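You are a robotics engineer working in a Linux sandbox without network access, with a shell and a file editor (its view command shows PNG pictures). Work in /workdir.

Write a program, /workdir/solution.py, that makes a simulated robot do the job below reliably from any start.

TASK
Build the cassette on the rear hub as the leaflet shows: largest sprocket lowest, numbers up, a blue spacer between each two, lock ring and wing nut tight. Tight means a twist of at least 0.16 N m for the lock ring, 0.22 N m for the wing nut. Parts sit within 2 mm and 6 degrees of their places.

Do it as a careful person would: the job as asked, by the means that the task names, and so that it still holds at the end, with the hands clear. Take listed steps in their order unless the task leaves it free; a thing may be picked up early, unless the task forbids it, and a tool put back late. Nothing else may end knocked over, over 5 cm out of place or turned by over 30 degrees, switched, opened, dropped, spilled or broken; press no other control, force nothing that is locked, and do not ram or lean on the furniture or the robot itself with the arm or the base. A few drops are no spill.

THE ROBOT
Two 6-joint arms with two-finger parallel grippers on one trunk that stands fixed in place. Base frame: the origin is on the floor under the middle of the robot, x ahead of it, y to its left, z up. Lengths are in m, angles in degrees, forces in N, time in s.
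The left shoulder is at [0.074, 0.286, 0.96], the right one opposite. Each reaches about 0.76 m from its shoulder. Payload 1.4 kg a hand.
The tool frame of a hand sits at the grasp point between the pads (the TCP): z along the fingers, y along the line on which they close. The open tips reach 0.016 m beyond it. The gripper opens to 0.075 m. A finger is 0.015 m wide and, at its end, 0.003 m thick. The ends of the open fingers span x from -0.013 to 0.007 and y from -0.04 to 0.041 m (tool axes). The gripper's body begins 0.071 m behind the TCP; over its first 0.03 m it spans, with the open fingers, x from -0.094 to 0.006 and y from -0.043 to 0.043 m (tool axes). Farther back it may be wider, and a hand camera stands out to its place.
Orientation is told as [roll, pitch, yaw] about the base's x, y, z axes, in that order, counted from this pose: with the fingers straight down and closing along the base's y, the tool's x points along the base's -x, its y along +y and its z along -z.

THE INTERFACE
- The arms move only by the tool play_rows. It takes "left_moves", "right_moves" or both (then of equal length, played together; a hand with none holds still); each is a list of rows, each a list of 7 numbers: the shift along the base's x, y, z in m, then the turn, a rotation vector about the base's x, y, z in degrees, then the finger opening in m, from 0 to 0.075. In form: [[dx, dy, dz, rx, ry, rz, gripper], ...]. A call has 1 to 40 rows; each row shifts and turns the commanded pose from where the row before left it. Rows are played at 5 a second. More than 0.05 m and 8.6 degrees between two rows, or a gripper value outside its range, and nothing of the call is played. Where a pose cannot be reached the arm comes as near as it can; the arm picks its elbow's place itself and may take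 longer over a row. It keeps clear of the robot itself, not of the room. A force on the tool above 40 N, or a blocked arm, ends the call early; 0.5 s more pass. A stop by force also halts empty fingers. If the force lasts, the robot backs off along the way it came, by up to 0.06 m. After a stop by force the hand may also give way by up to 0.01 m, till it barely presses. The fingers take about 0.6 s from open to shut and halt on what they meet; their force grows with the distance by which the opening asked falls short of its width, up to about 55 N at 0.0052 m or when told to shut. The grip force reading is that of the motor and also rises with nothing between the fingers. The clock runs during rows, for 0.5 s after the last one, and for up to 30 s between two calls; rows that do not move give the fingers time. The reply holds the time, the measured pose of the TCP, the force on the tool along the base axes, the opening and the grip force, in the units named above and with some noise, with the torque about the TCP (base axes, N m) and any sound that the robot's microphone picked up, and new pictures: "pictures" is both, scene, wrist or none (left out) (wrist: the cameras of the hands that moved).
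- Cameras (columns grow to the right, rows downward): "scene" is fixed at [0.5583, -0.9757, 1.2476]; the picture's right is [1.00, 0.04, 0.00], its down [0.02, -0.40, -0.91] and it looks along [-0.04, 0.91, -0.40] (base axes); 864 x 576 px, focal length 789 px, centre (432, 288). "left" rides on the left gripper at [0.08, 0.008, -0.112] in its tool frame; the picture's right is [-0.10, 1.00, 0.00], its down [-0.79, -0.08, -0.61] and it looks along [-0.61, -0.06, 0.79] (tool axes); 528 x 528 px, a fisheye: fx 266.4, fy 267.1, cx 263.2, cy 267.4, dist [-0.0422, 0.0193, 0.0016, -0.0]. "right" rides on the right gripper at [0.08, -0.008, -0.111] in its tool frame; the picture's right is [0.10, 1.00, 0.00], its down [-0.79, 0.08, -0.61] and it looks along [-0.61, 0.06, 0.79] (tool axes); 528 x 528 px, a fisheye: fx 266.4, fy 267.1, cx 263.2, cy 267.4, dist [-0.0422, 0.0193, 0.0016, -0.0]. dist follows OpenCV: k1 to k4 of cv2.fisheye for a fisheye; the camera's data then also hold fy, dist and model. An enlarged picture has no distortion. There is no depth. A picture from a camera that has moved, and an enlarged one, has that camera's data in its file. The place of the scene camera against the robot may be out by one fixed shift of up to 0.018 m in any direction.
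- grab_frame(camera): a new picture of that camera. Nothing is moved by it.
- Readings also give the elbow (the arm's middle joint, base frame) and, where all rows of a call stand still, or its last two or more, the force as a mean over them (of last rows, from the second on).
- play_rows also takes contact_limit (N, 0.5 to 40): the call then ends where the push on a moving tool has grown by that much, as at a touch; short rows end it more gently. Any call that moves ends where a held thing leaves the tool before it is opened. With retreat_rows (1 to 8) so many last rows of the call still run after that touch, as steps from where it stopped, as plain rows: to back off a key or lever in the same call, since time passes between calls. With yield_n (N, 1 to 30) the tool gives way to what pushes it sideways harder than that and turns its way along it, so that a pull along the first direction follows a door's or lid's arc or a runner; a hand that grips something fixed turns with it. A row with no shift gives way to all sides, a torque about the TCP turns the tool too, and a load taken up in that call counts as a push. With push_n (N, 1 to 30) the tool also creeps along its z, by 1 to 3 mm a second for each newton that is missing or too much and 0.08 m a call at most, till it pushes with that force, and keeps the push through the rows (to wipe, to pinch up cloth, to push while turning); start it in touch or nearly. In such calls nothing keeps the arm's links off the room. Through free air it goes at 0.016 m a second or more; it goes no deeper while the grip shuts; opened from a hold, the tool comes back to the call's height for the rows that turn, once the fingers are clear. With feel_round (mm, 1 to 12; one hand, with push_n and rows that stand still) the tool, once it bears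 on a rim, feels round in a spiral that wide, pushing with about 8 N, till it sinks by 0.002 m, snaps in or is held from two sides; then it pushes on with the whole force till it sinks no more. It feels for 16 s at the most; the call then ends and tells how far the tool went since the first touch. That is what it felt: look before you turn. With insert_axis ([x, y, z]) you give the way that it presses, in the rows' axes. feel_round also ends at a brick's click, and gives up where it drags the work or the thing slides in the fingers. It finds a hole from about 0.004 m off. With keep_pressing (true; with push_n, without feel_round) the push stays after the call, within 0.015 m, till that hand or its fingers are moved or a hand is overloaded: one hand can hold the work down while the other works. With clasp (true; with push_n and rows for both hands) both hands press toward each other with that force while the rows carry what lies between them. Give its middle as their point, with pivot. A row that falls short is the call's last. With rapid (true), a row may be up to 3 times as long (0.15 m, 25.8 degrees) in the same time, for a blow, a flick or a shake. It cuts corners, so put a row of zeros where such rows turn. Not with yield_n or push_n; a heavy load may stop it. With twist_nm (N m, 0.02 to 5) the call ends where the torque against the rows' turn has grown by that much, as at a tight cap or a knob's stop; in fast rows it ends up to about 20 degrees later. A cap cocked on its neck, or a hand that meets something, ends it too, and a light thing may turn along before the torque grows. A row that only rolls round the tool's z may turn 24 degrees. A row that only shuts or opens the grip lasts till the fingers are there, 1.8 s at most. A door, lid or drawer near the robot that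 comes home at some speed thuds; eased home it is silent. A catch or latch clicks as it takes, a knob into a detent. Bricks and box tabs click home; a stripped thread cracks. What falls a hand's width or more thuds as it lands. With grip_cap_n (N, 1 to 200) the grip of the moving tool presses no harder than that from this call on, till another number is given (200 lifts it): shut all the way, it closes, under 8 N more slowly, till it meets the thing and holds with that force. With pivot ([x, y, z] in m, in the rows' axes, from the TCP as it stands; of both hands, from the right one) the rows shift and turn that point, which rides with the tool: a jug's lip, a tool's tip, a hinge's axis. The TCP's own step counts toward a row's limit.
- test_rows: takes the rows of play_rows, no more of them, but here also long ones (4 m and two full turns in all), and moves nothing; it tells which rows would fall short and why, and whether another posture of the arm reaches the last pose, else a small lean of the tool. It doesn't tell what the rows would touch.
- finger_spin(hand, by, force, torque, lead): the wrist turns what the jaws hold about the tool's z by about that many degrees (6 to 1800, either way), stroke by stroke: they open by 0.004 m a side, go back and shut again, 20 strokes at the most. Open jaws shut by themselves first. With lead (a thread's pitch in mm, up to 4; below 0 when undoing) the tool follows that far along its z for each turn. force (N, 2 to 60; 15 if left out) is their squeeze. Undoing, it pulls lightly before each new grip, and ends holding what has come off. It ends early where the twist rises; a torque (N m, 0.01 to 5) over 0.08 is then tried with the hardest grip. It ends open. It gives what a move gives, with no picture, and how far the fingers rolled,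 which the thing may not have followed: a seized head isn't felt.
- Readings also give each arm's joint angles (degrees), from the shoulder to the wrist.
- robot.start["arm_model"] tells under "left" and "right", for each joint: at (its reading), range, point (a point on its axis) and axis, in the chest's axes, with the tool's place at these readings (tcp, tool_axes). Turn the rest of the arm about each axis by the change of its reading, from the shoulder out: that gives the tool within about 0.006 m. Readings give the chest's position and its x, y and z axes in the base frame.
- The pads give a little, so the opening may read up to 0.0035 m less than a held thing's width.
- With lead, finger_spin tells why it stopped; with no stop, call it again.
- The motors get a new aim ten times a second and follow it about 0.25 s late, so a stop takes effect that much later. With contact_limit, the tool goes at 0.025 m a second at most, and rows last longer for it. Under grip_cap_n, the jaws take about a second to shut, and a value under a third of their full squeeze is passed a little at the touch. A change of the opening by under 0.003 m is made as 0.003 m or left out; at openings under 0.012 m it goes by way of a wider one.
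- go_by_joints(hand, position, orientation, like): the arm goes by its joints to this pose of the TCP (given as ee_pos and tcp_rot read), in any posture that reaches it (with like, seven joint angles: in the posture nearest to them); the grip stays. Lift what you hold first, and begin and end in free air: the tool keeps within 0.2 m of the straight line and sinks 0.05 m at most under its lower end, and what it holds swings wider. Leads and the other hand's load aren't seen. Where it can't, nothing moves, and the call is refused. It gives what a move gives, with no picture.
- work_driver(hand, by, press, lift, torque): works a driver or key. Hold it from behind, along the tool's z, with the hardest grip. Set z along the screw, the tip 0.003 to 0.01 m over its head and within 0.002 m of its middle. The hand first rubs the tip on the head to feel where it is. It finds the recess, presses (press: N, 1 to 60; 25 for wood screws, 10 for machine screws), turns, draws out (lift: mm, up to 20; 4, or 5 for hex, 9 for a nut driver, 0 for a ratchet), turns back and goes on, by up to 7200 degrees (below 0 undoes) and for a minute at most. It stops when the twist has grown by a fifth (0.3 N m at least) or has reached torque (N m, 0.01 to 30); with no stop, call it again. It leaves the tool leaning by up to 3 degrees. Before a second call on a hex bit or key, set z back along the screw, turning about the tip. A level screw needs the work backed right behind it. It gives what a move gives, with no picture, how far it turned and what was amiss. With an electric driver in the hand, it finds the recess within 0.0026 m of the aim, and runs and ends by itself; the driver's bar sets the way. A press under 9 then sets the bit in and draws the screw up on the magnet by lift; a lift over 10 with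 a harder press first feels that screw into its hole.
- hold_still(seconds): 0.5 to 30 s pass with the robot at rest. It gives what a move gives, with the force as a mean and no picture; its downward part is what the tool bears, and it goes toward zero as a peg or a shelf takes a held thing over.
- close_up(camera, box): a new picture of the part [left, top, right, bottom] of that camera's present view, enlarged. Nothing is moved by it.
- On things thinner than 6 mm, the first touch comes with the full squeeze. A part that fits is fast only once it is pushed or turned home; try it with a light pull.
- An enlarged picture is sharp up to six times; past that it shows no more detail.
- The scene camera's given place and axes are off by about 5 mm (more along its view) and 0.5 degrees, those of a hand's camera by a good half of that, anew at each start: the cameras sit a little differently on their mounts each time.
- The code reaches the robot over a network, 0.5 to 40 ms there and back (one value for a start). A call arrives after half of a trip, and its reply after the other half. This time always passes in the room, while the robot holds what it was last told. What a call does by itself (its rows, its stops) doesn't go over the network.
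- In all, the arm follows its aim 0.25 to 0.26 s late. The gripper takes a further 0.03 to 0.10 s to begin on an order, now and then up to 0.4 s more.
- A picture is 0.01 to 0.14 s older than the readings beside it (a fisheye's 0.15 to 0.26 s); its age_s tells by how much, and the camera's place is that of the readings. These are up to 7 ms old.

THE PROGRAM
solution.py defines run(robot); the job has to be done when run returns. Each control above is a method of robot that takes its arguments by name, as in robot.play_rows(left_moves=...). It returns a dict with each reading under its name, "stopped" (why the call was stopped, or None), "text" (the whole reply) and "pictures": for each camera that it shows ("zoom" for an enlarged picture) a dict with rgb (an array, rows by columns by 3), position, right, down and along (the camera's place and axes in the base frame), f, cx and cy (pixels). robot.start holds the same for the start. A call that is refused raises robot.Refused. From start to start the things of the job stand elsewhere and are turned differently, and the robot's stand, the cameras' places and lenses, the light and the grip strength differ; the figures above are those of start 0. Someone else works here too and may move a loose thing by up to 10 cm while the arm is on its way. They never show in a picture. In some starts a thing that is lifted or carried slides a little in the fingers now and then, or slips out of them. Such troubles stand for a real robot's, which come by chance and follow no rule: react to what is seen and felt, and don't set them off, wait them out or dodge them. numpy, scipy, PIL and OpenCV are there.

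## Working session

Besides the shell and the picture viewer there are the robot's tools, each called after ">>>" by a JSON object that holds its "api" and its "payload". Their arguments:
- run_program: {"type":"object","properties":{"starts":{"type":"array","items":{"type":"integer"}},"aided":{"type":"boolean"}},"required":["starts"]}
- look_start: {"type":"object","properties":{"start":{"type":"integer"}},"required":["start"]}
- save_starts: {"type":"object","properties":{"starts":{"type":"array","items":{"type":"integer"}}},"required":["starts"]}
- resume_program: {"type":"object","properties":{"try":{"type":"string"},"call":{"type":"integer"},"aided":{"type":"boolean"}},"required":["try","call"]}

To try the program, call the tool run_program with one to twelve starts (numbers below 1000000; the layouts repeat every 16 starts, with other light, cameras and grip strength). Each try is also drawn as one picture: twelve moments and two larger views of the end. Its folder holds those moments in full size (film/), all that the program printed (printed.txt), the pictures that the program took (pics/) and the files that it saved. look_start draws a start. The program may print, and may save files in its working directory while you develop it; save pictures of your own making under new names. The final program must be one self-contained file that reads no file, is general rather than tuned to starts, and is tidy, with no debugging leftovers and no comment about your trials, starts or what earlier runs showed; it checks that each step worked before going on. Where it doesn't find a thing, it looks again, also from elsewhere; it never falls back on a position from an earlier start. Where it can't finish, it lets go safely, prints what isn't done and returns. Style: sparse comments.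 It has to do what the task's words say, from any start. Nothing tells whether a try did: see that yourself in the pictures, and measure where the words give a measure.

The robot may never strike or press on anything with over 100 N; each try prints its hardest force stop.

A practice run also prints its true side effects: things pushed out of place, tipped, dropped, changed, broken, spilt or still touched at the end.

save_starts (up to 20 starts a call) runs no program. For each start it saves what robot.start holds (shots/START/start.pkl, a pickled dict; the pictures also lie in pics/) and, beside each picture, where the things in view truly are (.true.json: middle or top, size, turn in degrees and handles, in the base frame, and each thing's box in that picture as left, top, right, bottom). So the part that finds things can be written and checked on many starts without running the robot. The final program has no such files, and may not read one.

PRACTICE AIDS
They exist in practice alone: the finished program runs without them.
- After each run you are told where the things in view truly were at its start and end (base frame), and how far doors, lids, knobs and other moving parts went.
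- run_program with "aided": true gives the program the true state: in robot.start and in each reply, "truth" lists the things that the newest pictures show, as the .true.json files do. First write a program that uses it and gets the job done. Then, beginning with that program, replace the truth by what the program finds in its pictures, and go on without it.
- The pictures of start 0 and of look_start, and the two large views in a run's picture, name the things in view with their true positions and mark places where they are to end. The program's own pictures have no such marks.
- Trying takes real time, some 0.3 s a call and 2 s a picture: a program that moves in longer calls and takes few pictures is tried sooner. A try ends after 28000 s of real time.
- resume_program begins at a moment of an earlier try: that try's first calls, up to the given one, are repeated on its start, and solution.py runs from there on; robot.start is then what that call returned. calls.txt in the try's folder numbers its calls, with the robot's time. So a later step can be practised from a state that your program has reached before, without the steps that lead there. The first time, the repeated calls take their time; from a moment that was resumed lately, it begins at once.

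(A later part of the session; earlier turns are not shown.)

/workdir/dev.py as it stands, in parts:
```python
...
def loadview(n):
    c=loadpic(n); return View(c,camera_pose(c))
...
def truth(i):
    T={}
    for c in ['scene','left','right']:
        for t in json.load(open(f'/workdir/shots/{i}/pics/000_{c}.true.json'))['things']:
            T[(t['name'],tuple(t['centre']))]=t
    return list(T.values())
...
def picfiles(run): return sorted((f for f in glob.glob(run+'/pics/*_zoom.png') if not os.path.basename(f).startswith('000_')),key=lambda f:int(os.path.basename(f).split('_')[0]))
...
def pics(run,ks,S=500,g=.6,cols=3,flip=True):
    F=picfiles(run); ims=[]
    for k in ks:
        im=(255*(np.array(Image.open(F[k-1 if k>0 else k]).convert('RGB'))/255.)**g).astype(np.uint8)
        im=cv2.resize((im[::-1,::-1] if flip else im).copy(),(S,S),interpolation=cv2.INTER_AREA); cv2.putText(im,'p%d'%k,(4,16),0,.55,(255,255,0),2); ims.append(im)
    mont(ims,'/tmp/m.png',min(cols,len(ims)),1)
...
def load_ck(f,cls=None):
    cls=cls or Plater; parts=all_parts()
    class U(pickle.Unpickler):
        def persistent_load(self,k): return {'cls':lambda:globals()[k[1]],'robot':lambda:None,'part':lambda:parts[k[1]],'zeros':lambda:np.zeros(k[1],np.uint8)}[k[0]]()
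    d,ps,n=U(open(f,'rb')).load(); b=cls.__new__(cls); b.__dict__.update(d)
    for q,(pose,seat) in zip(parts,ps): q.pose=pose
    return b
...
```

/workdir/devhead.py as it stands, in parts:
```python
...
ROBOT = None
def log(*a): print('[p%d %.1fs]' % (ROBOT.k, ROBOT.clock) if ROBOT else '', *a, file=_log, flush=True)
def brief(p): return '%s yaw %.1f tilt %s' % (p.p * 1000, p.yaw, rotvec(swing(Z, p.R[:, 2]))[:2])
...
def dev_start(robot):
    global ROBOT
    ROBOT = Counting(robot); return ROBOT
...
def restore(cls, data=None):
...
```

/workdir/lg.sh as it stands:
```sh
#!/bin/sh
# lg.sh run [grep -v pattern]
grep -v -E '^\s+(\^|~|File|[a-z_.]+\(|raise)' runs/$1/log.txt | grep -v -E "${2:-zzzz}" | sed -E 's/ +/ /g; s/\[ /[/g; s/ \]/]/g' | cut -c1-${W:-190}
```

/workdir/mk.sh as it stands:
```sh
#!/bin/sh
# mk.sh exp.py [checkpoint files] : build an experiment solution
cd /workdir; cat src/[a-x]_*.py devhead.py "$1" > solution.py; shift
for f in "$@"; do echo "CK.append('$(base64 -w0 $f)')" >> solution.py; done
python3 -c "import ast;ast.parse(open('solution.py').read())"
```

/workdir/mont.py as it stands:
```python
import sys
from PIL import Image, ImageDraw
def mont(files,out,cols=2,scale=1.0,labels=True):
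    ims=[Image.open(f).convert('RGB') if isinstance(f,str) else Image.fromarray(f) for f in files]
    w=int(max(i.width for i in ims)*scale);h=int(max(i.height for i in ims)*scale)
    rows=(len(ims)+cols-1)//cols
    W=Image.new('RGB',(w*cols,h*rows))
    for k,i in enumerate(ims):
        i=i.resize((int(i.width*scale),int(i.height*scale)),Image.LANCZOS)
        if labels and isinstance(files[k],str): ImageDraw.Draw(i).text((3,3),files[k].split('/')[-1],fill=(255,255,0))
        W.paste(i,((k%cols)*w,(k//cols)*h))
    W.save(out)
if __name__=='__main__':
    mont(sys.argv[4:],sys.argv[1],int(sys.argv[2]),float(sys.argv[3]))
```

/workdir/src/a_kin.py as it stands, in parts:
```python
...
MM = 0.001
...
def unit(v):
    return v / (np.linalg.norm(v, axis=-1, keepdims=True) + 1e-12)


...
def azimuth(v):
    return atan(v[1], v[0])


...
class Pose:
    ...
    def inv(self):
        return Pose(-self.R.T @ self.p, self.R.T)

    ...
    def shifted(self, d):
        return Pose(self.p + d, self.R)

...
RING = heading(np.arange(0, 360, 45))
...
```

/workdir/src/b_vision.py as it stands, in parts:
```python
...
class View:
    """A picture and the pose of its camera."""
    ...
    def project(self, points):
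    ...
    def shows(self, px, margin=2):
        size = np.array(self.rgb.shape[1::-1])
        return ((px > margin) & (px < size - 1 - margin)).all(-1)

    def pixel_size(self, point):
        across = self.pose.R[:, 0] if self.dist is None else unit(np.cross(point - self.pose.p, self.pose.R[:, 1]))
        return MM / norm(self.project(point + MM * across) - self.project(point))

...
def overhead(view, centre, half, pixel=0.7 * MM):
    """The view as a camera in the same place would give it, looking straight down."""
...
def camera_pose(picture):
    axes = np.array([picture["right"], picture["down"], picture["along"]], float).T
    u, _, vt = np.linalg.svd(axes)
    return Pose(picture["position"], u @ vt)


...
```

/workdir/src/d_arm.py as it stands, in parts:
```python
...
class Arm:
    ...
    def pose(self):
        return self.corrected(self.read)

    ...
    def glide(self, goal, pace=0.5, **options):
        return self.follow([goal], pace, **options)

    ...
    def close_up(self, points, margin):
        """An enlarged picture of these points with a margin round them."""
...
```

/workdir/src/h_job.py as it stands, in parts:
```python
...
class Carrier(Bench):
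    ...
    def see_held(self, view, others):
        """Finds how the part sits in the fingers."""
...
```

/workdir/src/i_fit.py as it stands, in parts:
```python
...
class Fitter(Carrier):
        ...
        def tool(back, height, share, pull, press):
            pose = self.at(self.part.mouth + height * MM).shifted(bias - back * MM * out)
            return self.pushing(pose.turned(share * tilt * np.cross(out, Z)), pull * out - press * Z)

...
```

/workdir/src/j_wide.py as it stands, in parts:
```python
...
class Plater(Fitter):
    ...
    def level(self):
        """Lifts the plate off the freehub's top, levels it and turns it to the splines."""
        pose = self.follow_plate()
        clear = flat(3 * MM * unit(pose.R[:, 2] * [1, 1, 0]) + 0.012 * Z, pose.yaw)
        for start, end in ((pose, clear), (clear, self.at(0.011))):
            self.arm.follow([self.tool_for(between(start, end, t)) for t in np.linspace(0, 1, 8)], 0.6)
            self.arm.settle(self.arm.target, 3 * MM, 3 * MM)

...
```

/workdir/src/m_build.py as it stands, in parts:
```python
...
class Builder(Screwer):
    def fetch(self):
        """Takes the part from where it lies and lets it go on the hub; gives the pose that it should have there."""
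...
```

```bash
cd /workdir && cat > /tmp/f.py <<'E'
from dev import *
for i in range(16):
    T=truth(i); print(i,[(t['name'].split()[0][:9],round(t['yaw'])) for t in T if 'spacer' not in t['name']],sorted({round(t['yaw']) for t in T if 'spacer' in t['name']}))
pics('runs/040_start216',list(range(264,304,2)),S=260,cols=5,g=.8)
E
python3 - < /tmp/f.py
```

```text
0 [('rear', -90), ('spoke', -88), ('thirty-tw', -88), ('twenty-ei', -88), ('twenty-fo', -88), ('twenty-on', -90), ('eighteen', -90), ('sixteen', -90), ('fourteen', -90)] [-90]
1 [('rear', -90), ('spoke', -96), ('thirty-tw', -96), ('twenty-ei', -96), ('twenty-fo', -96), ('twenty-on', -89), ('eighteen', -89), ('sixteen', -89), ('fourteen', -89)] [-89]
2 [('rear', -90), ('spoke', -89), ('thirty-tw', -89), ('twenty-ei', -89), ('twenty-fo', -89), ('twenty-on', -90), ('eighteen', -90), ('sixteen', -90), ('fourteen', -90)] [-90]
3 [('rear', -90), ('spoke', -89), ('thirty-tw', -89), ('twenty-ei', -89), ('twenty-fo', -89), ('twenty-on', -93), ('eighteen', -93), ('sixteen', -93), ('fourteen', -93)] [-93]
4 [('rear', -90), ('spoke', -92), ('thirty-tw', -92), ('twenty-ei', -92), ('twenty-fo', -92), ('twenty-on', -90), ('eighteen', -90), ('sixteen', -90), ('fourteen', -90)] [-90]
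5 [('rear', -88), ('spoke', -90), ('thirty-tw', -90), ('twenty-ei', -90), ('twenty-fo', -90), ('twenty-on', -90), ('eighteen', -90), ('sixteen', -90), ('fourteen', -90)] [-90]
6 [('rear', 164), ('spoke', -95), ('thirty-tw', -95), ('twenty-ei', -95), ('twenty-fo', -95), ('twenty-on', -90), ('eighteen', -90), ('sixteen', -90), ('fourteen', -90)] [-90]
7 [('rear', -90), ('spoke', -99), ('thirty-tw', -99), ('twenty-ei', -99), ('twenty-fo', -99), ('twenty-on', -92), ('eighteen', -92), ('sixteen', -92), ('fourteen', -92)] [-92]
8 [('rear', -90), ('spoke', -86), ('thirty-tw', -86), ('twenty-ei', -86), ('twenty-fo', -86), ('twenty-on', -89), ('eighteen', -89), ('sixteen', -89), ('fourteen', -89)] [-89]
9 [('rear', -90), ('spoke', -96), ('thirty-tw', -96), ('twenty-ei', -96), ('twenty-fo', -96), ('twenty-on', -87), ('eighteen', -87), ('sixteen', -87), ('fourteen', -87)] [-87]
10 [('rear', -90), ('spoke', -88), ('thirty-tw', -88), ('twenty-ei', -88), ('twenty-fo', -88), ('twenty-on', -91), ('eighteen', -91), ('sixteen', -91), ('fourteen', -91)] [-91]
11 [('rear', -90), ('spoke', -89), ('thirty-tw', -89), ('twenty-ei', -89), ('twenty-fo', -89), ('twenty-on', -88), ('eighteen', -88), ('sixteen', -88), ('fourteen', -88)] [-88]
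12 [('rear', -90), ('spoke', -90), ('thirty-tw', -90), ('twenty-ei', -90), ('twenty-fo', -90), ('twenty-on', -90), ('eighteen', -90), ('sixteen', -90), ('fourteen', -90)] [-90]
13 [('rear', -90), ('spoke', -84), ('thirty-tw', -84), ('twenty-ei', -84), ('twenty-fo', -84), ('twenty-on', -90), ('eighteen', -90), ('sixteen', -90), ('fourteen', -90)] [-90]
14 [('rear', -92), ('spoke', -89), ('thirty-tw', -89), ('twenty-ei', -89), ('twenty-fo', -89), ('twenty-on', -90), ('eighteen', -90), ('sixteen', -90), ('fourteen', -90)] [-90]
15 [('rear', -90), ('spoke', -92), ('thirty-tw', -92), ('twenty-ei', -92), ('twenty-fo', -92), ('twenty-on', -90), ('eighteen', -90), ('sixteen', -90), ('fourteen', -90)] [-90]
```

View /tmp/m.png

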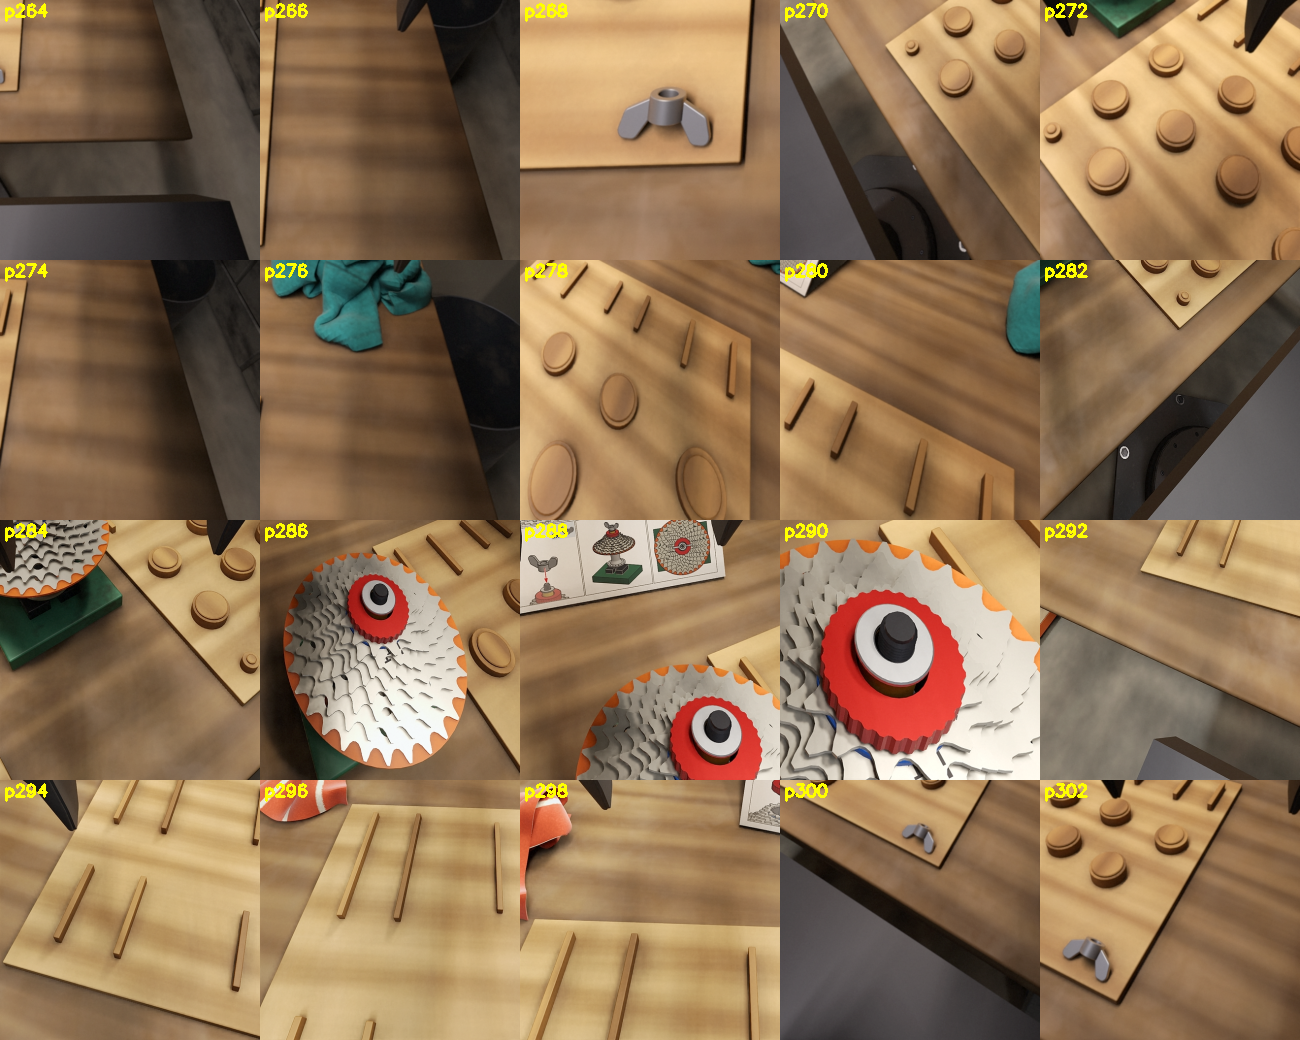

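```bash
cd /workdir && cat > /tmp/f.py <<'E'
from dev import *
run='runs/040_start216'; F=picfiles(run); b=load_ck(glob.glob(run+'/ck_*_p0.pkl')[0],Builder)
ims=[]
for idx in (0,1,3,5,7,9,11):
    p=b.parts[idx]; best=None
    for k in range(263,303):
        v=loadview(F[k-1]); c=p.pose.p
        px=v.project(c+(p.radius+.005)*RING)
        if v.shows(px).all() and (v.pose.inv@c)[2]>0:
            q=unit(v.pose.p-c)[2]
            if best is None or q>best[0]: best=(q,v,k)
    if best is None: print(p.name,'none'); continue
    _,v,k=best
    o=overhead(v,p.pose.p,0.08,0.4*MM); im=o.rgb.copy()
    for t in range(-70,71,10):
        cv2.line(im,(200+int(t/.4),0),(200+int(t/.4),6 if t else 14),(255,0,0),1); cv2.line(im,(0,200+int(t/.4)),(6 if t else 14,200+int(t/.4)),(255,0,0),1)
    g=cv2.GaussianBlur(im,(0,0),1)
    cv2.circle(im,(200,200),int(p.radius/.4e-3),(0,0,255),1); cv2.circle(im,(200,200),int(17.6/.4),(0,0,255),1)
    cv2.putText(im,'%s p%d yaw %.0f'%(p.name[:8],k,p.pose.yaw),(20,30),0,.55,(255,255,255),1); ims.append(im)
mont(ims,'/tmp/m.png',4,1)
E
python3 - < /tmp/f.py
```

```text
(no output)
```

View /tmp/m.png

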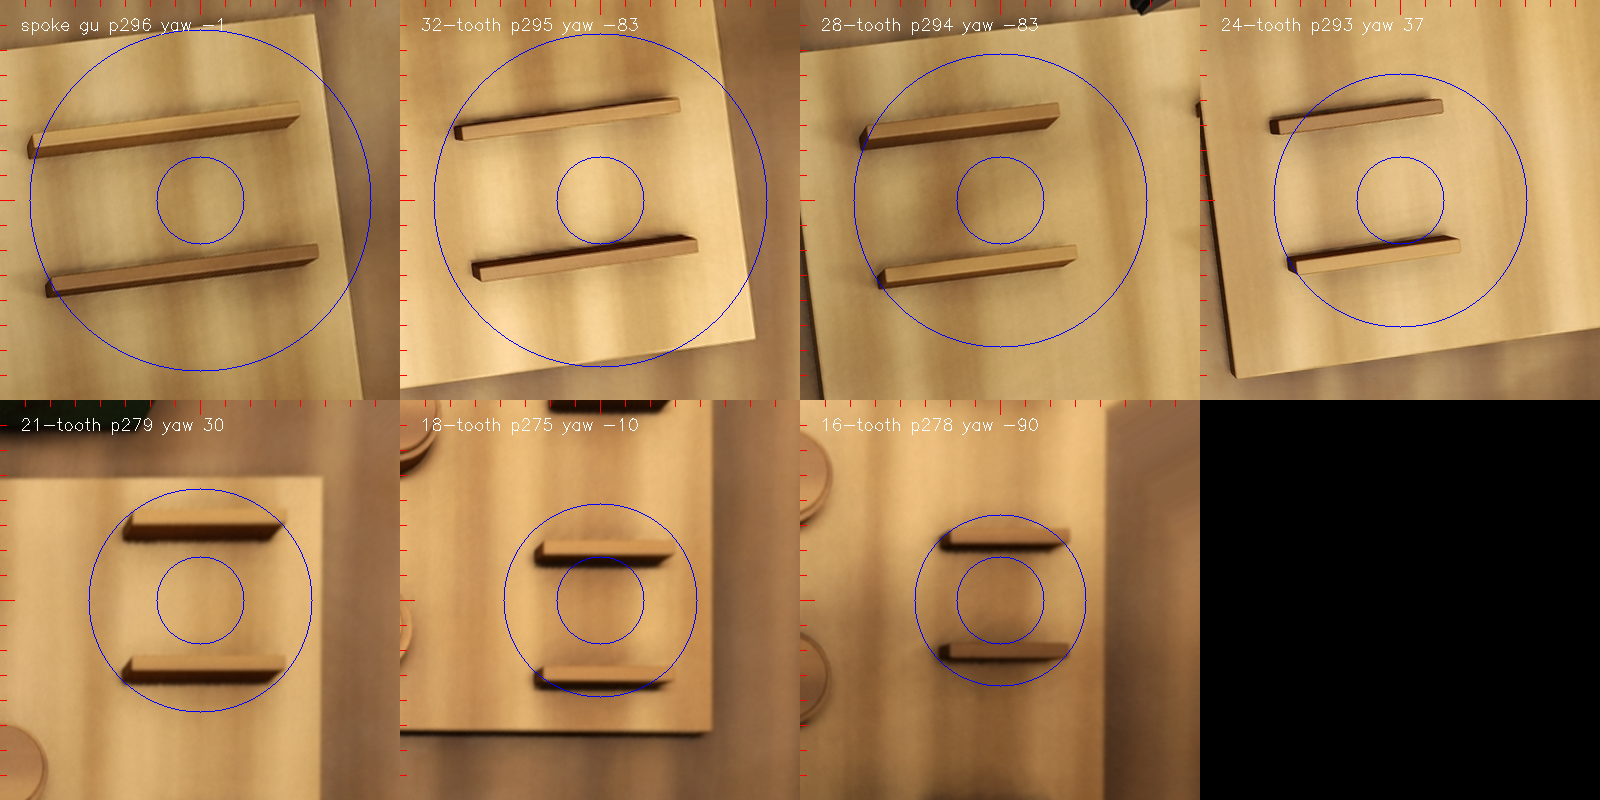

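```bash
cd /workdir && W=130 ./lg.sh 040_start210 | sed -n '/18-tooth sprocket [lr]/,/RESULT/p' | head -16; echo; W=130 ./lg.sh 040_start213 | sed -n '/===== sleeve/,/RESULT/p' | head -24;  echo; W=130 ./lg.sh 040_start208 | sed -n '/===== wing/,/RESULT/p' | head -22; echo;  W=130 ./lg.sh 040_start216 | sed -n '/===== wing/,/RESULT/p' | head -22
```

```text
[p149 776.6s] ===== 18-tooth sprocket right lean 32 yaw 160.0 slant 24
[p151 787.5s] close 0.93 [-0.51 0.28 0.41] yaw 0.0 tilt [0.02 -0.06]
[p151 790.3s] settle 0 [-1.37 -1.73 -2.32 -0.6 0.08 -0.36]
[p151 792.3s] settle 1 [0.23 -0.63 -0.02 -0.04 -0.03 -0.02]
[p151 794.4s] TROUBLE the fingers missed the 18-tooth sprocket
[p151 797.0s] ===== 18-tooth sprocket right lean 32 yaw 160.0 slant 24
[p153 804.1s] close 0.93 [-0.65 -0.52 -0.9] yaw -0.0 tilt [0.05 0.]
[p153 806.9s] settle 0 [-0.48 -1.71 -3.49 -0.73 0.44 -0.15]
[p153 808.9s] settle 1 [-0.18 -0.21 -0.39 0.02 0.07 0.15]
[p153 811.2s] TROUBLE the fingers missed the 18-tooth sprocket
[p153 813.8s] ===== 18-tooth sprocket right lean 32 yaw 160.0 slant 24
[p155 820.9s] close 0.93 [-0.74 -0.49 -0.69] yaw -0.0 tilt [0.09 0.03]
[p155 823.7s] settle 0 [-1.04 -0.44 -1.98 -0.64 0.06 -0.07]
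[p155 825.7s] settle 1 [-0.34 -0.24 -0.68 -0.26 0.21 0.01]
[p155 827.8s] TROUBLE the fingers missed the 18-tooth sprocket
[p155 830.4s] ===== 18-tooth sprocket right lean 32 yaw 160.0 slant 24

[p260 1613.1s] ===== sleeve right lean 60 yaw 230 slant 0
[p262 1621.4s] close 0.92 [-0.31 -11.88 1.85] yaw 0.0 tilt [0.15 -0.04]
[p262 1624.4s] settle 0 [-5.89 -4.1 -4.93 -1.81 0.43 -0.67]
[p262 1626.3s] settle 1 [-5.39 -4.8 -3.93 -1.79 0.84 -0.08]
[p262 1630.1s] settle 0 [-1.09 -0.1 -2.5 0.08 -0.19 -0.42]
[p262 1632.0s] settle 1 [-0.69 0.2 -0.9 0.1 0.01 0.18]
[p262 1635.5s] TROUBLE the fingers missed the sleeve
[p262 1638.1s] ===== sleeve right lean 64 yaw 220 slant 0
[p264 1642.7s] close 0.50 [-6.21 -1.22 -0.31] yaw 0.0 tilt [-1.05 0.03]
[p264 1645.5s] settle 0 [-0.52 -1.83 0.16 -0.07 0.29 0.13]
[p264 1647.4s] settle 1 [-0.42 -1.23 -0.24 -0.15 0.08 -0.03]
[p264 1651.1s] TROUBLE the fingers missed the sleeve
[p264 1653.7s] ===== sleeve right lean 60 yaw 230 slant 0
[p266 1659.0s] close 0.41 [-3.8 -0.19 0.97] yaw 0.0 tilt [1.28 -0.4]
[p266 1659.0s] TROUBLE the sleeve has moved
[p266 1661.6s] ===== sleeve right lean 60 yaw 230 slant 0
[p268 1666.6s] close 0.47 [-6.55 2.96 1.2] yaw -0.0 tilt [1.37 0.28]
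[p268 1666.6s] TROUBLE the sleeve has moved
[p268 1669.2s] ===== sleeve right lean 60 yaw 230 slant 0
[p270 1674.2s] close 0.41 [-5.19 -1.03 0.05] yaw 0.0 tilt [1.64 -0.15]
[p270 1674.2s] TROUBLE the sleeve has moved
[p270 1676.8s] ===== sleeve right lean 68 yaw 220 slant 0
[p271 1681.2s] TROUBLE the sleeve is not where it was
[p271 1681.2s] Traceback (most recent call last):

[p251 1780.8s] ===== wing nut right lean 60 yaw 210 slant 0
[p253 1793.2s] close 0.70 [-1.08 7.01 -0.58] yaw 3.4 tilt [2.64 -0.32]
[p253 1796.3s] settle 0 [-2.82 1.06 -7.69 1.22 0.72 0.3]
[p253 1798.2s] settle 1 [-4.52 2.86 -7.09 1.59 0.94 0.69]
[p253 1801.8s] settle 0 [-1.92 -2.24 -0.5 -0.69 0.59 -0.4]
[p253 1803.8s] settle 1 [-0.12 -1.64 0. -0.5 0.02 -0.02]
[p253 1805.7s] settle 2 [1.48 -0.44 -0.2 -0.21 -0.44 -0.29]
[p253 1807.6s] settle 3 [-0.42 -0.04 0.2 -0.12 0.17 0.13]
[p253 1810.7s] TROUBLE the fingers missed the wing nut
[p253 1814.3s] ===== wing nut right lean 60 yaw 200 slant 0
[p254 1817.8s] TROUBLE the wing nut is not where it was
[p255 1822.5s] eye 0.25 0.44 [-1.74 0.25 16.37] yaw 61.6 tilt [0.21 4.21] hub [-1.85 2.28 0.] [-0.3 0.7 -1.4]
[p256 1822.5s] eye 0.26 0.43 [-0.98 -3.1 17.21] yaw -161.4 tilt [-7.84 -1.36] hub [-1.95 2.09 0.] [-0.3 0.7 -1.4]
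[p256 1822.5s] NOT ON HUB
[p261 1831.9s] ===== wing nut right lean 60 yaw 200 slant 0
[p263 1843.6s] close 0.70 [-0.32 1.46 -1.64] yaw -5.7 tilt [1.36 -0.05]
[p263 1846.9s] settle 0 [0.34 1.4 -7.29 -1.26 1.14 0.57]
[p263 1848.8s] settle 1 [0.14 1.3 -6.69 -1.31 0.88 0.48]
[p263 1852.4s] settle 0 [-0.56 -0.1 -2.1 0.53 -0.17 0.02]
[p263 1854.4s] settle 1 [-0.96 0.7 -1. 0.36 -0.04 0.07]
[p263 1856.3s] settle 2 [-0.36 -0.1 -0.4 0.16 -0.03 -0.03]
[p263 1859.2s] TROUBLE the fingers missed the wing nut

[p249 1564.0s] ===== wing nut right lean 72 yaw 230 slant 0
[p251 1578.1s] close 0.61 [1.96 0.75 0.25] yaw 2.6 tilt [1.24 -0.48]
[p251 1581.2s] settle 0 [-4.78 -1.65 -9.12 0.88 1.29 -0.34]
[p251 1583.2s] settle 1 [-4.58 -1.85 -8.62 1.03 1.18 -0.17]
[p251 1586.8s] settle 0 [1.52 -1.05 0.1 -1.22 -0.62 0.21]
[p251 1588.7s] settle 1 [1.02 -0.25 -1.2 -0.48 -0.31 0.23]
[p251 1590.6s] settle 2 [0.32 0.45 1.1 -0.15 -0.19 0.19]
[p251 1592.5s] settle 3 [0.82 -1.25 -0.7 -0.17 0.09 -0.07]
[p251 1595.2s] TROUBLE the fingers missed the wing nut
[p251 1598.1s] ===== wing nut right lean 76 yaw 250 slant 0
[p252 1601.1s] TROUBLE the wing nut is not where it was
[p253 1605.9s] eye 0.36 0.66 [-1.04 -1.53 9.34] yaw 27.2 tilt [-6.15 4.02] hub [0.27 0.03 -0.] [-0.9 -0.4 -0.9]
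[p254 1605.9s] eye 0.27 0.67 [-3.39 -2. 16.13] yaw -111.0 tilt [-7.19 8.66] hub [0.29 0.05 -0.] [-0.9 -0.4 -0.9]
[p254 1605.9s] NOT ON HUB
[p261 1624.0s] close 0.80 [0.02 1.3 0.13] yaw -0.1 tilt [-0.12 -0.36]
[p261 1629.0s] STOPPED play_rows stopped in row 5 (right hand): the held thing left the tool; the commanded pose is now the measur
[p261 1629.0s] TROUBLE stopped in row 5 (right hand): the held thing left the tool; the commanded pose is now the measured one
[p262 1632.6s] eye 0.35 0.66 [-1.18 -1.59 9.46] yaw 27.0 tilt [-5.85 4.39] hub [0.6 -0.29 -0.] [-1.5 -0.7 -0.5]
[p263 1632.6s] eye 0.27 0.67 [-3.31 -1.85 15.97] yaw -110.7 tilt [-7.46 8.56] hub [0.59 -0.35 -0.] [-1.5 -0.7 -0.5]
[p263 1632.6s] NOT ON HUB
[p303 1672.4s] TROUBLE no arm can bring the wing nut to the hub
[p303 1677.3s] TROUBLE no arm can bring the wing nut to the hub
```

```bash
cd /workdir && cat > /tmp/f.py <<'E'
from dev import *
ims=[]
for run,ks in (('210',[150,151,153]),('213',[261,262,264,266,271]),('208',[252,253,254,262,263,264]),('216',[250,251,252,260,261,262])):
    F=picfiles('runs/040_start'+run)
    for k in ks:
        im=(255*(np.array(Image.open(F[k-1]).convert('RGB'))/255.)**.6).astype(np.uint8)
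        im=cv2.resize(im[::-1,::-1].copy(),(300,300),interpolation=cv2.INTER_AREA); cv2.putText(im,run+' p%d'%k,(4,16),0,.55,(255,255,0),2); ims.append(im)
mont(ims,'/tmp/m.png',5,1)
E
python3 - < /tmp/f.py
```

```text
(no output)
```

View /tmp/m.png

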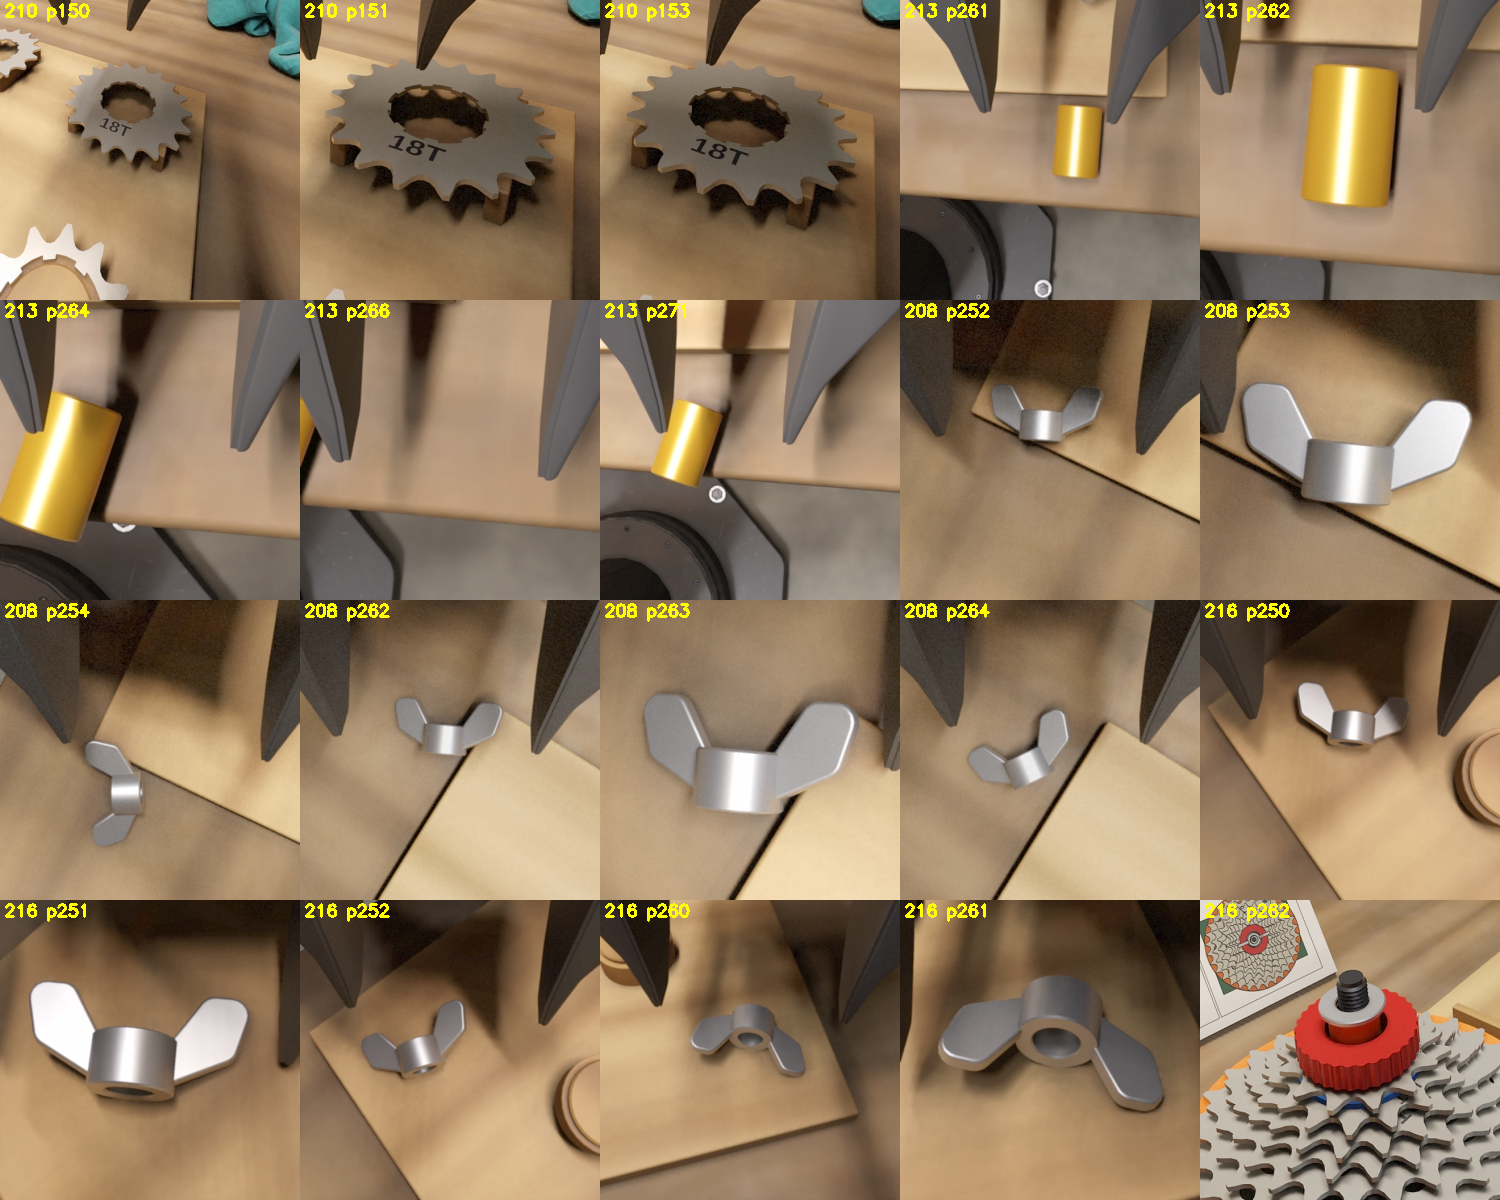

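```bash
cd /workdir && W=150 ./lg.sh 040_start215 'settle| site ' | sed -n 1,34p; W=150 ./lg.sh 040_start216 'site ' | grep -B12 -A12 "missed the 21" | grep -v settle; cat > /tmp/f.py <<'E'
from dev import *
pics('runs/040_start215',[66,68,69,70,71,75,76,77],S=350,cols=4)
E
python3 - < /tmp/f.py
```

```text
[p57 59.3s] CK 84 p0
[p57 59.3s] ===== spoke guard left lean 28 yaw 40 slant 0
[p59 71.6s] close 0.94 [0.32 -0.35 -1.5] yaw -0.0 tilt [0.15 -0.39]
[p60 81.2s] held 0.93 [-0.39 2.2 0.86] yaw 0.0 tilt [0.17 0.02] w 49.6 corner [-25.38 34.17 -5.9]
[p61 87.6s] held 0.88 [0.26 -0.11 -0.23] yaw -0.0 tilt [-0.03 -0.15] w 49.6 corner [-25.65 34.29 -5.58]
[p61 87.6s] at [-3.17 0.91 49.16] yaw 39.9 tilt [0.86 -0.47] [-0.6 0.2 0.]
[p62 90.9s] held 0.91 [-0.06 0.02 0.08] yaw 0.0 tilt [0.03 -0.04] w 49.6 corner [-25.6 34.27 -5.66]
[p62 90.9s] at [-3.9 1.4 23.28] yaw 40.0 tilt [0.54 -0.24] [0.2 -0.8 0.5]
[p63 104.6s] eye 0.91 0.66 [-4.55 1.18 -6.57] yaw 38.4 tilt [-0.68 -48.01] hub [0.17 -0.76 -0.] [-1.9 -1.6 -1.3]
[p63 104.6s] SEAT spoke guard [-3.1 2.79 29.57] yaw 38.4 tilt [-0.68 -48.01]
[p65 122.3s] w 1.4
[p66 123.1s] eye 0.90 0.68 [-4.75 1.09 -6.24] yaw 38.4 tilt [-0.71 -47.83] hub [0.17 -0.66 -0.] [-0.4 -0.9 0.8]
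[p67 133.3s] eye 0.94 0.73 [-1.01 0.76 12.45] yaw 70.3 tilt [-0.01 0.46] hub [0.17 -0.66 -0.] [-1.4 -0.9 0.5]
[p68 144.5s] eye 0.94 0.66 [1.04 0.97 -12.5] yaw 69.5 tilt [-0.56 -0.63] hub [0.13 -0.82 -0.] [-1.3 -0.7 0.5]
[p69 147.1s] eye 0.95 0.70 [0.69 1.01 -35.13] yaw 69.7 tilt [0.26 -0.1] hub [0.18 -0.71 -0.] [-1.8 -2. 1.9]
[p70 151.6s] eye 0.95 0.71 [0.86 1.15 -39.59] yaw 70.0 tilt [-0.28 0.17] hub [0.19 -0.83 -0.] [1.7 1.2 -1.7]
[p70 151.6s] SEAT spoke guard [-0.12 0.11 -0.16] yaw 70.0 tilt [-0.28 0.17]
[p70 151.6s] CK 155 p1
[p70 151.6s] ===== 32-tooth sprocket left lean 28 yaw 320.0 slant 0
[p72 160.3s] close 0.88 [0.82 0.17 -0.31] yaw -0.1 tilt [0.02 -0.04]
[p73 165.5s] held 0.85 [-0.5 0.6 0.07] yaw 0.2 tilt [0.08 0.26] w 46.5 corner [-36.08 -17.12 -3.73]
[p74 169.4s] held 0.81 [0.07 -0.07 0.03] yaw -0.1 tilt [-0.01 -0.06] w 46.5 corner [-36.13 -17.09 -3.72]
[p74 169.4s] at [-6.63 2.08 47.67] yaw -39.7 tilt [-0.12 0.57] [-2. 0.6 -1.8]
[p75 172.3s] held 0.83 [-0.04 0. 0.03] yaw 0.0 tilt [0.02 -0.] w 46.5 corner [-36.09 -17.09 -3.75]
[p75 172.3s] at [-6.54 2.13 18.93] yaw -39.8 tilt [0.31 -0.] [-0.4 -0.7 0.1]
[p76 182.4s] eye 0.20 0.37 [-10.49 2.13 4.43] yaw -42.2 tilt [0.58 -31.69] hub [-1.17 0.05 0.] [1.7 1.2 -1.7]
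[p77 182.4s] eye 0.29 0.35 [-1.25 1.7 -4.82] yaw -41.7 tilt [-6.13 -33.91] hub [-0.99 0.35 -0.] [1.7 1.2 -1.7]
[p78 182.4s] eye 0.18 0.35 [-1.81 -1.69 -5.13] yaw -39.2 tilt [30.44 -19.59] hub [-1.1 0.15 0.] [1.7 1.2 -1.7]
[p79 182.4s] eye 0.14 0.27 [5.29 9.83 2.47] yaw -39.0 tilt [-17.44 33.43] hub [-1.02 0.28 -0.] [1.7 1.2 -1.7]
[p80 182.4s] eye 0.15 0.26 [2.91 -0.55 -44.99] yaw -40.1 tilt [7.29 7.91] hub [-1.09 0.22 0.] [1.7 1.2 -1.7]
[p80 182.4s] NOT ON HUB
[p176 311.4s] TROUBLE cannot find the 32-tooth sprocket
[p177 317.2s] eye 0.22 0.37 [-13.07 1.27 5.86] yaw -40.6 tilt [2.29 -31.53] hub [0.17 -0.08 0.] [-1.1 0.2 -1.]
[p178 317.2s] eye 0.24 0.36 [-3.48 -0.1 2.99] yaw -41.0 tilt [-11.57 -31.37] hub [0.02 -0.36 0.] [-1.1 0.2 -1.]
[p133 608.6s] at [1.9 1.4 23.3] yaw 129.8 tilt [0.97 0.23] [-1.3 -0.4 0.8]
[p134 618.8s] held 0.81 [-0.04 0.08 0.1] yaw 0.0 tilt [-0.84 -0.45] w 39.8 corner [-0.3 1.7 -2.24]
[p134 618.8s] at [-0.43 -0.65 -4.83] yaw 130.2 tilt [1.18 -0.25] [-0.2 -0.5 0.6]
[p135 630.5s] eye 0.86 0.50 [0.24 0.29 -24.82] yaw 129.9 tilt [-0.09 -0.06] hub [0.6 0.24 0.] [0.7 0.1 0.8]
[p135 630.5s] SEAT spacer [-0.01 0.01 0.28] yaw 129.9 tilt [-0.09 -0.06]
[p135 630.5s] CK 489 p7
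[p135 630.5s] ===== 21-tooth sprocket left lean 28 yaw 120.0 slant 0
[p137 639.6s] close 0.90 [-0.86 -0.35 -0.12] yaw -0.0 tilt [-0.09 -0.01]
[p137 647.7s] TROUBLE the fingers missed the 21-tooth sprocket
[p137 651.3s] ===== 21-tooth sprocket left lean 28 yaw 120.0 slant 0
[p139 657.7s] close 0.90 [1.3 0.75 -0.35] yaw 0.2 tilt [-0.01 0.01]
[p140 664.8s] held 0.87 [-0.47 1.24 -0.82] yaw 0.1 tilt [0.34 -0.08] w 25.2 corner [20.26 21.33 -3.49]
[p141 668.1s] held 0.86 [-0.03 0.03 0.05] yaw -0.0 tilt [-0.02 0.] w 25.2 corner [20.29 21.3 -3.53]
[p141 668.1s] at [0.76 2.05 48.93] yaw 120.7 tilt [0.46 0.25] [2.3 0.2 0.4]
[p142 673.5s] held 0.86 [0.05 -0.1 -0.07] yaw 0.0 tilt [-0.01 -0.02] w 25.2 corner [20.24 21.39 -3.47]
[p142 673.5s] at [-6.22 3.39 24.4] yaw 120.0 tilt [0.8 0.29] [-0.9 0.3 -0.4]
[p143 683.9s] eye 0.84 0.54 [-7.4 1.29 -3.45] yaw 119.1 tilt [-8.75 -27.3] hub [0.72 -0.12 0.] [0.7 0.1 0.8]
[p143 683.9s] SEAT 21-tooth sprocket [-5.44 3.64 15.79] yaw 119.1 tilt [-8.75 -27.3]
```

View /tmp/m.png

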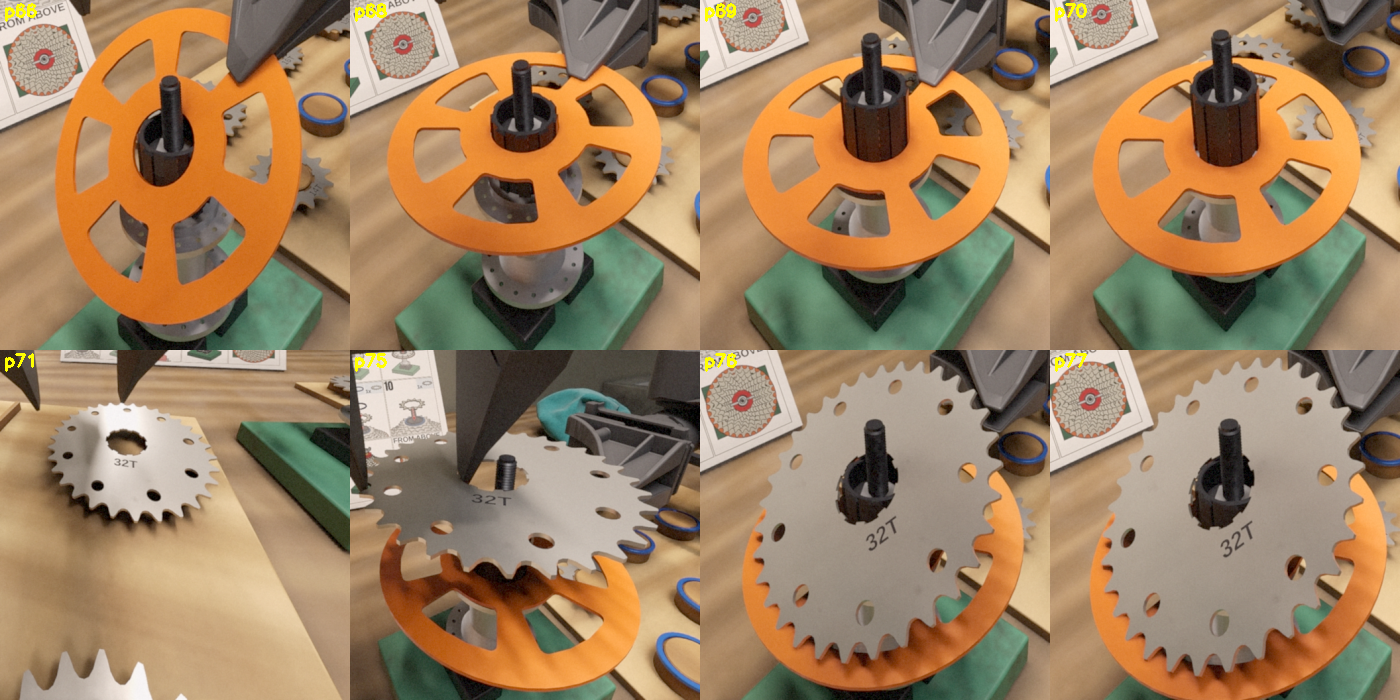

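```bash
cd /workdir
grep -l "not where it was" runs/*/log.txt; ls runs/040_start217/*.pkl runs/040_start213/ck_*_p2.pkl runs/040_start213/ck_*_p11.pkl runs/040_start214/ck_*_p7.pkl runs/040_start210/ck_*_p9.pkl; cat src/a_kin.py | sed -n 1,160p | grep -n "^def \|^class \|    def " | tr '\n' ';'; sed -n '/^def bent/,/^$/p;/^def attitude/,/^$/p' src/a_kin.py
cat > exp/e23.py <<'E'
def scene(at, half=0.06):
    v = View(SCENE, camera_pose(SCENE)); c = v.project(at); h = int(half / v.pixel_size(at))
    ROBOT.close_up(camera='scene', box=[int(c[0]) - h, int(c[1]) - h, int(c[0]) + h, int(c[1]) + h])
class Diag(Builder):
    def pick(self):
        arm, part, hold = self.arm, self.part, self.hold
        old = arm.grip
        def grip(opening, force=200):
            if opening == 0:
                arm.close_up(np.vstack([part.pose @ part.hull]), 8 * MM); log('before', brief(part.pose.inv @ arm.pose @ hold.tool.inv), 'side', azimuth(hold.tool.R[:, 1]), 'partyaw', part.pose.yaw)
            old(opening, force)
            if opening == 0:
                log('gripped w %.1f want %.1f' % (arm.width * 1000, hold.width * 1000), arm.force, ROBOT.last[arm.name + '_gripper_force'])
                arm.load = self.held @ part.hull; t = arm.target
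                for h in (0, 3, 6, 10, 15, 22, 30):
                    arm.glide(t.shifted(h * MM * Z)); log(h, 'z %.1f' % ((arm.pose.p[2] - t.p[2]) * 1000), 'w %.1f' % (arm.width * 1000), arm.force)
                    self.see_held(arm.close_up(arm.pose @ arm.load, 8 * MM), [])
                raise KeyError
        arm.grip = grip
        super().pick()
def run(robot):
    robot=dev_start(robot); b=restore(Diag)
    b.part=b.parts[len(b.built)]
    try: b.fetch()
    except Exception: log(traceback.format_exc())
E
./mk.sh exp/e23.py runs/040_start217/ck_*_p1.pkl runs/040_start213/ck_*_p2.pkl runs/040_start213/ck_*_p11.pkl runs/040_start214/ck_*_p7.pkl runs/040_start210/ck_*_p9.pkl
```

```text
runs/018_start0/log.txt
runs/037_start0/log.txt
runs/037_start7/log.txt
runs/039_start105/log.txt
runs/039_start112/log.txt
runs/039_start118/log.txt
runs/040_start208/log.txt
runs/040_start213/log.txt
runs/040_start216/log.txt
runs/040_start210/ck_594_p9.pkl
runs/040_start213/ck_230_p2.pkl
runs/040_start213/ck_761_p11.pkl
runs/040_start214/ck_513_p7.pkl
runs/040_start217/ck_157_p1.pkl
runs/040_start217/ck_89_p0.pkl
runs/040_start217/rec.pkl
18:class Failed(Exception):;24:def norm(v):;28:def unit(v):;32:def sin(a):;36:def cos(a):;40:def atan(y, x):;44:def wrap(a, period=360.0):;48:def heading(a):;52:def azimuth(v):;56:def rot(v):;60:def rotvec(m):;66:def swing(a, b):;72:class Pose:;73:    def __init__(self, p=(0.0, 0.0, 0.0), R=None):;77:    def __matmul__(self, other):;83:    def inv(self):;87:    def yaw(self):;91:    def tilt(self):;94:    def shifted(self, d):;97:    def turned(self, v, about=None):;103:def flat(p, yaw=0.0):;111:def attitude(bearing, lean, roll=0.0):;125:def forward(base, q):;136:def inverse(base, pose):;153:def bent(base, pose, force, at):;def attitude(bearing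, lean, roll=0.0):
    """Tool axes: fingers leaning forward from straight down, toward a bearing."""
    return rot(Z * bearing) @ rot(-Y * lean) @ DOWN @ rot(Z * roll)

def bent(base, pose, force, at):
    """Where to send the TCP so that, held at this pose, it exerts this force at a point."""
    q, at = inverse(base, pose)[0], pose.inv @ at
    levers = np.array([forward(base, q + d)[0] @ at - forward(base, q - d)[0] @ at for d in np.eye(6)]) / np.radians(2)
    return forward(base, q + np.degrees(levers @ force / STIFFNESS))[0]
```

>>> {"api": "resume_program", "payload": {"try": "040_start217", "call": 157, "aided": true}}

```text
start 217: the program ran to its end; ended at 179 s after 27 calls; force stops 0; side effects: none; picture: runs/041_start217/film.png
truly, at the start (base frame, m): rear hub middle [0.49, 0.1, 0.829], turned -90.0 degrees; spoke guard middle [0.562, 0.437, 0.762], turned -96.0 degrees; thirty-two tooth sprocket middle [0.547, 0.278, 0.762], turned -96.0 degrees; spacer middle [0.499, -0.112, 0.764], turned -87.0 degrees; twenty-eight tooth sprocket middle [0.405, 0.458, 0.762], turned -96.0 degrees; spacer middle [0.503, -0.192, 0.764], turned -87.0 degrees; twenty-four tooth sprocket middle [0.381, 0.294, 0.762], turned -96.0 degrees; spacer middle [0.395, -0.032, 0.764], turned -87.0 degrees; twenty-one tooth sprocket middle [0.579, -0.034, 0.762], turned -87.0 degrees; spacer middle [0.423, -0.101, 0.764], turned -87.0 degrees; eighteen tooth sprocket middle [0.593, -0.264, 0.762], turned -87.0 degrees; spacer middle [0.435, -0.17, 0.764], turned -87.0 degrees; sixteen tooth sprocket middle [0.591, -0.152, 0.762], turned -87.0 degrees; spacer middle [0.425, -0.241, 0.764], turned -87.0 degrees; fourteen tooth sprocket middle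 [0.472, -0.03, 0.762], turned -87.0 degrees; spacer middle [0.351, -0.089, 0.764], turned -87.0 degrees
truly, at the end (base frame, m): rear hub middle [0.49, 0.1, 0.829], turned -90.0 degrees; spoke guard middle [0.49, 0.1, 0.853], turned -139.0 degrees; thirty-two tooth sprocket middle [0.545, 0.279, 0.762], turned -100.0 degrees; spacer middle [0.499, -0.112, 0.764], turned -87.0 degrees; twenty-eight tooth sprocket middle [0.405, 0.458, 0.762], turned -96.0 degrees; spacer middle [0.503, -0.192, 0.764], turned -87.0 degrees; twenty-four tooth sprocket middle [0.381, 0.294, 0.762], turned -96.0 degrees; spacer middle [0.395, -0.032, 0.764], turned -87.0 degrees; twenty-one tooth sprocket middle [0.579, -0.034, 0.762], turned -87.0 degrees; spacer middle [0.423, -0.101, 0.764], turned -87.0 degrees; eighteen tooth sprocket middle [0.593, -0.264, 0.762], turned -87.0 degrees; spacer middle [0.435, -0.17, 0.764], turned -87.0 degrees; sixteen tooth sprocket middle [0.591, -0.152, 0.762], turned -87.0 degrees; spacer middle [0.425, -0.241, 0.764], turned -87.0 degrees; fourteen tooth sprocket middle [0.472, -0.03, 0.762], turned -87.0 degrees; spacer middle [0.351, -0.089, 0.764], turned -87.0 degrees
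```

>>> {"api": "resume_program", "payload": {"try": "040_start213", "call": 230, "aided": true}}

```text
start 213: the program ran to its end; ended at 294 s after 42 calls; force stops 0; side effects: cs spacer is still touched; picture: runs/042_start213/film.png
truly, at the start (base frame, m): rear hub middle [0.438, 0.152, 0.829], turned -88.0 degrees; spoke guard middle [0.568, 0.498, 0.762], turned -90.0 degrees; thirty-two tooth sprocket middle [0.569, 0.338, 0.762], turned -90.0 degrees; spacer middle [0.435, -0.061, 0.764], turned -90.0 degrees; twenty-eight tooth sprocket middle [0.41, 0.503, 0.762], turned -90.0 degrees; spacer middle [0.435, -0.141, 0.764], turned -90.0 degrees; twenty-four tooth sprocket middle [0.403, 0.338, 0.762], turned -90.0 degrees; spacer middle [0.335, 0.024, 0.764], turned -90.0 degrees; twenty-one tooth sprocket middle [0.518, 0.013, 0.762], turned -90.0 degrees; spacer middle [0.36, -0.046, 0.764], turned -90.0 degrees; eighteen tooth sprocket middle [0.522, -0.217, 0.762], turned -90.0 degrees; spacer middle [0.368, -0.116, 0.764], turned -90.0 degrees; sixteen tooth sprocket middle [0.525, -0.105, 0.762], turned -90.0 degrees; spacer middle [0.355, -0.186, 0.764], turned -90.0 degrees; fourteen tooth sprocket middle [0.412, 0.023, 0.762], turned -90.0 degrees; spacer middle [0.288, -0.031, 0.764], turned -90.0 degrees
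truly, at the end (base frame, m): rear hub middle [0.438, 0.152, 0.829], turned -88.0 degrees; spoke guard middle [0.439, 0.151, 0.853], turned -108.0 degrees; thirty-two tooth sprocket middle [0.437, 0.153, 0.855], turned -47.0 degrees; spacer middle [0.435, -0.061, 0.764], turned -90.0 degrees; twenty-eight tooth sprocket middle [0.41, 0.503, 0.762], turned -90.0 degrees; spacer middle [0.435, -0.141, 0.764], turned -90.0 degrees; twenty-four tooth sprocket middle [0.403, 0.338, 0.762], turned -90.0 degrees; spacer middle [0.335, 0.024, 0.764], turned -90.0 degrees; twenty-one tooth sprocket middle [0.518, 0.013, 0.762], turned -90.0 degrees; spacer middle [0.36, -0.046, 0.764], turned -90.0 degrees; eighteen tooth sprocket middle [0.522, -0.217, 0.762], turned -90.0 degrees; spacer middle [0.368, -0.117, 0.79], turned -99.0 degrees; sixteen tooth sprocket middle [0.525, -0.105, 0.762], turned -90.0 degrees; spacer middle [0.355, -0.186, 0.764], turned -90.0 degrees; fourteen tooth sprocket middle [0.412, 0.023, 0.762], turned -90.0 degrees; spacer middle [0.288, -0.031, 0.764], turned -90.0 degrees
```

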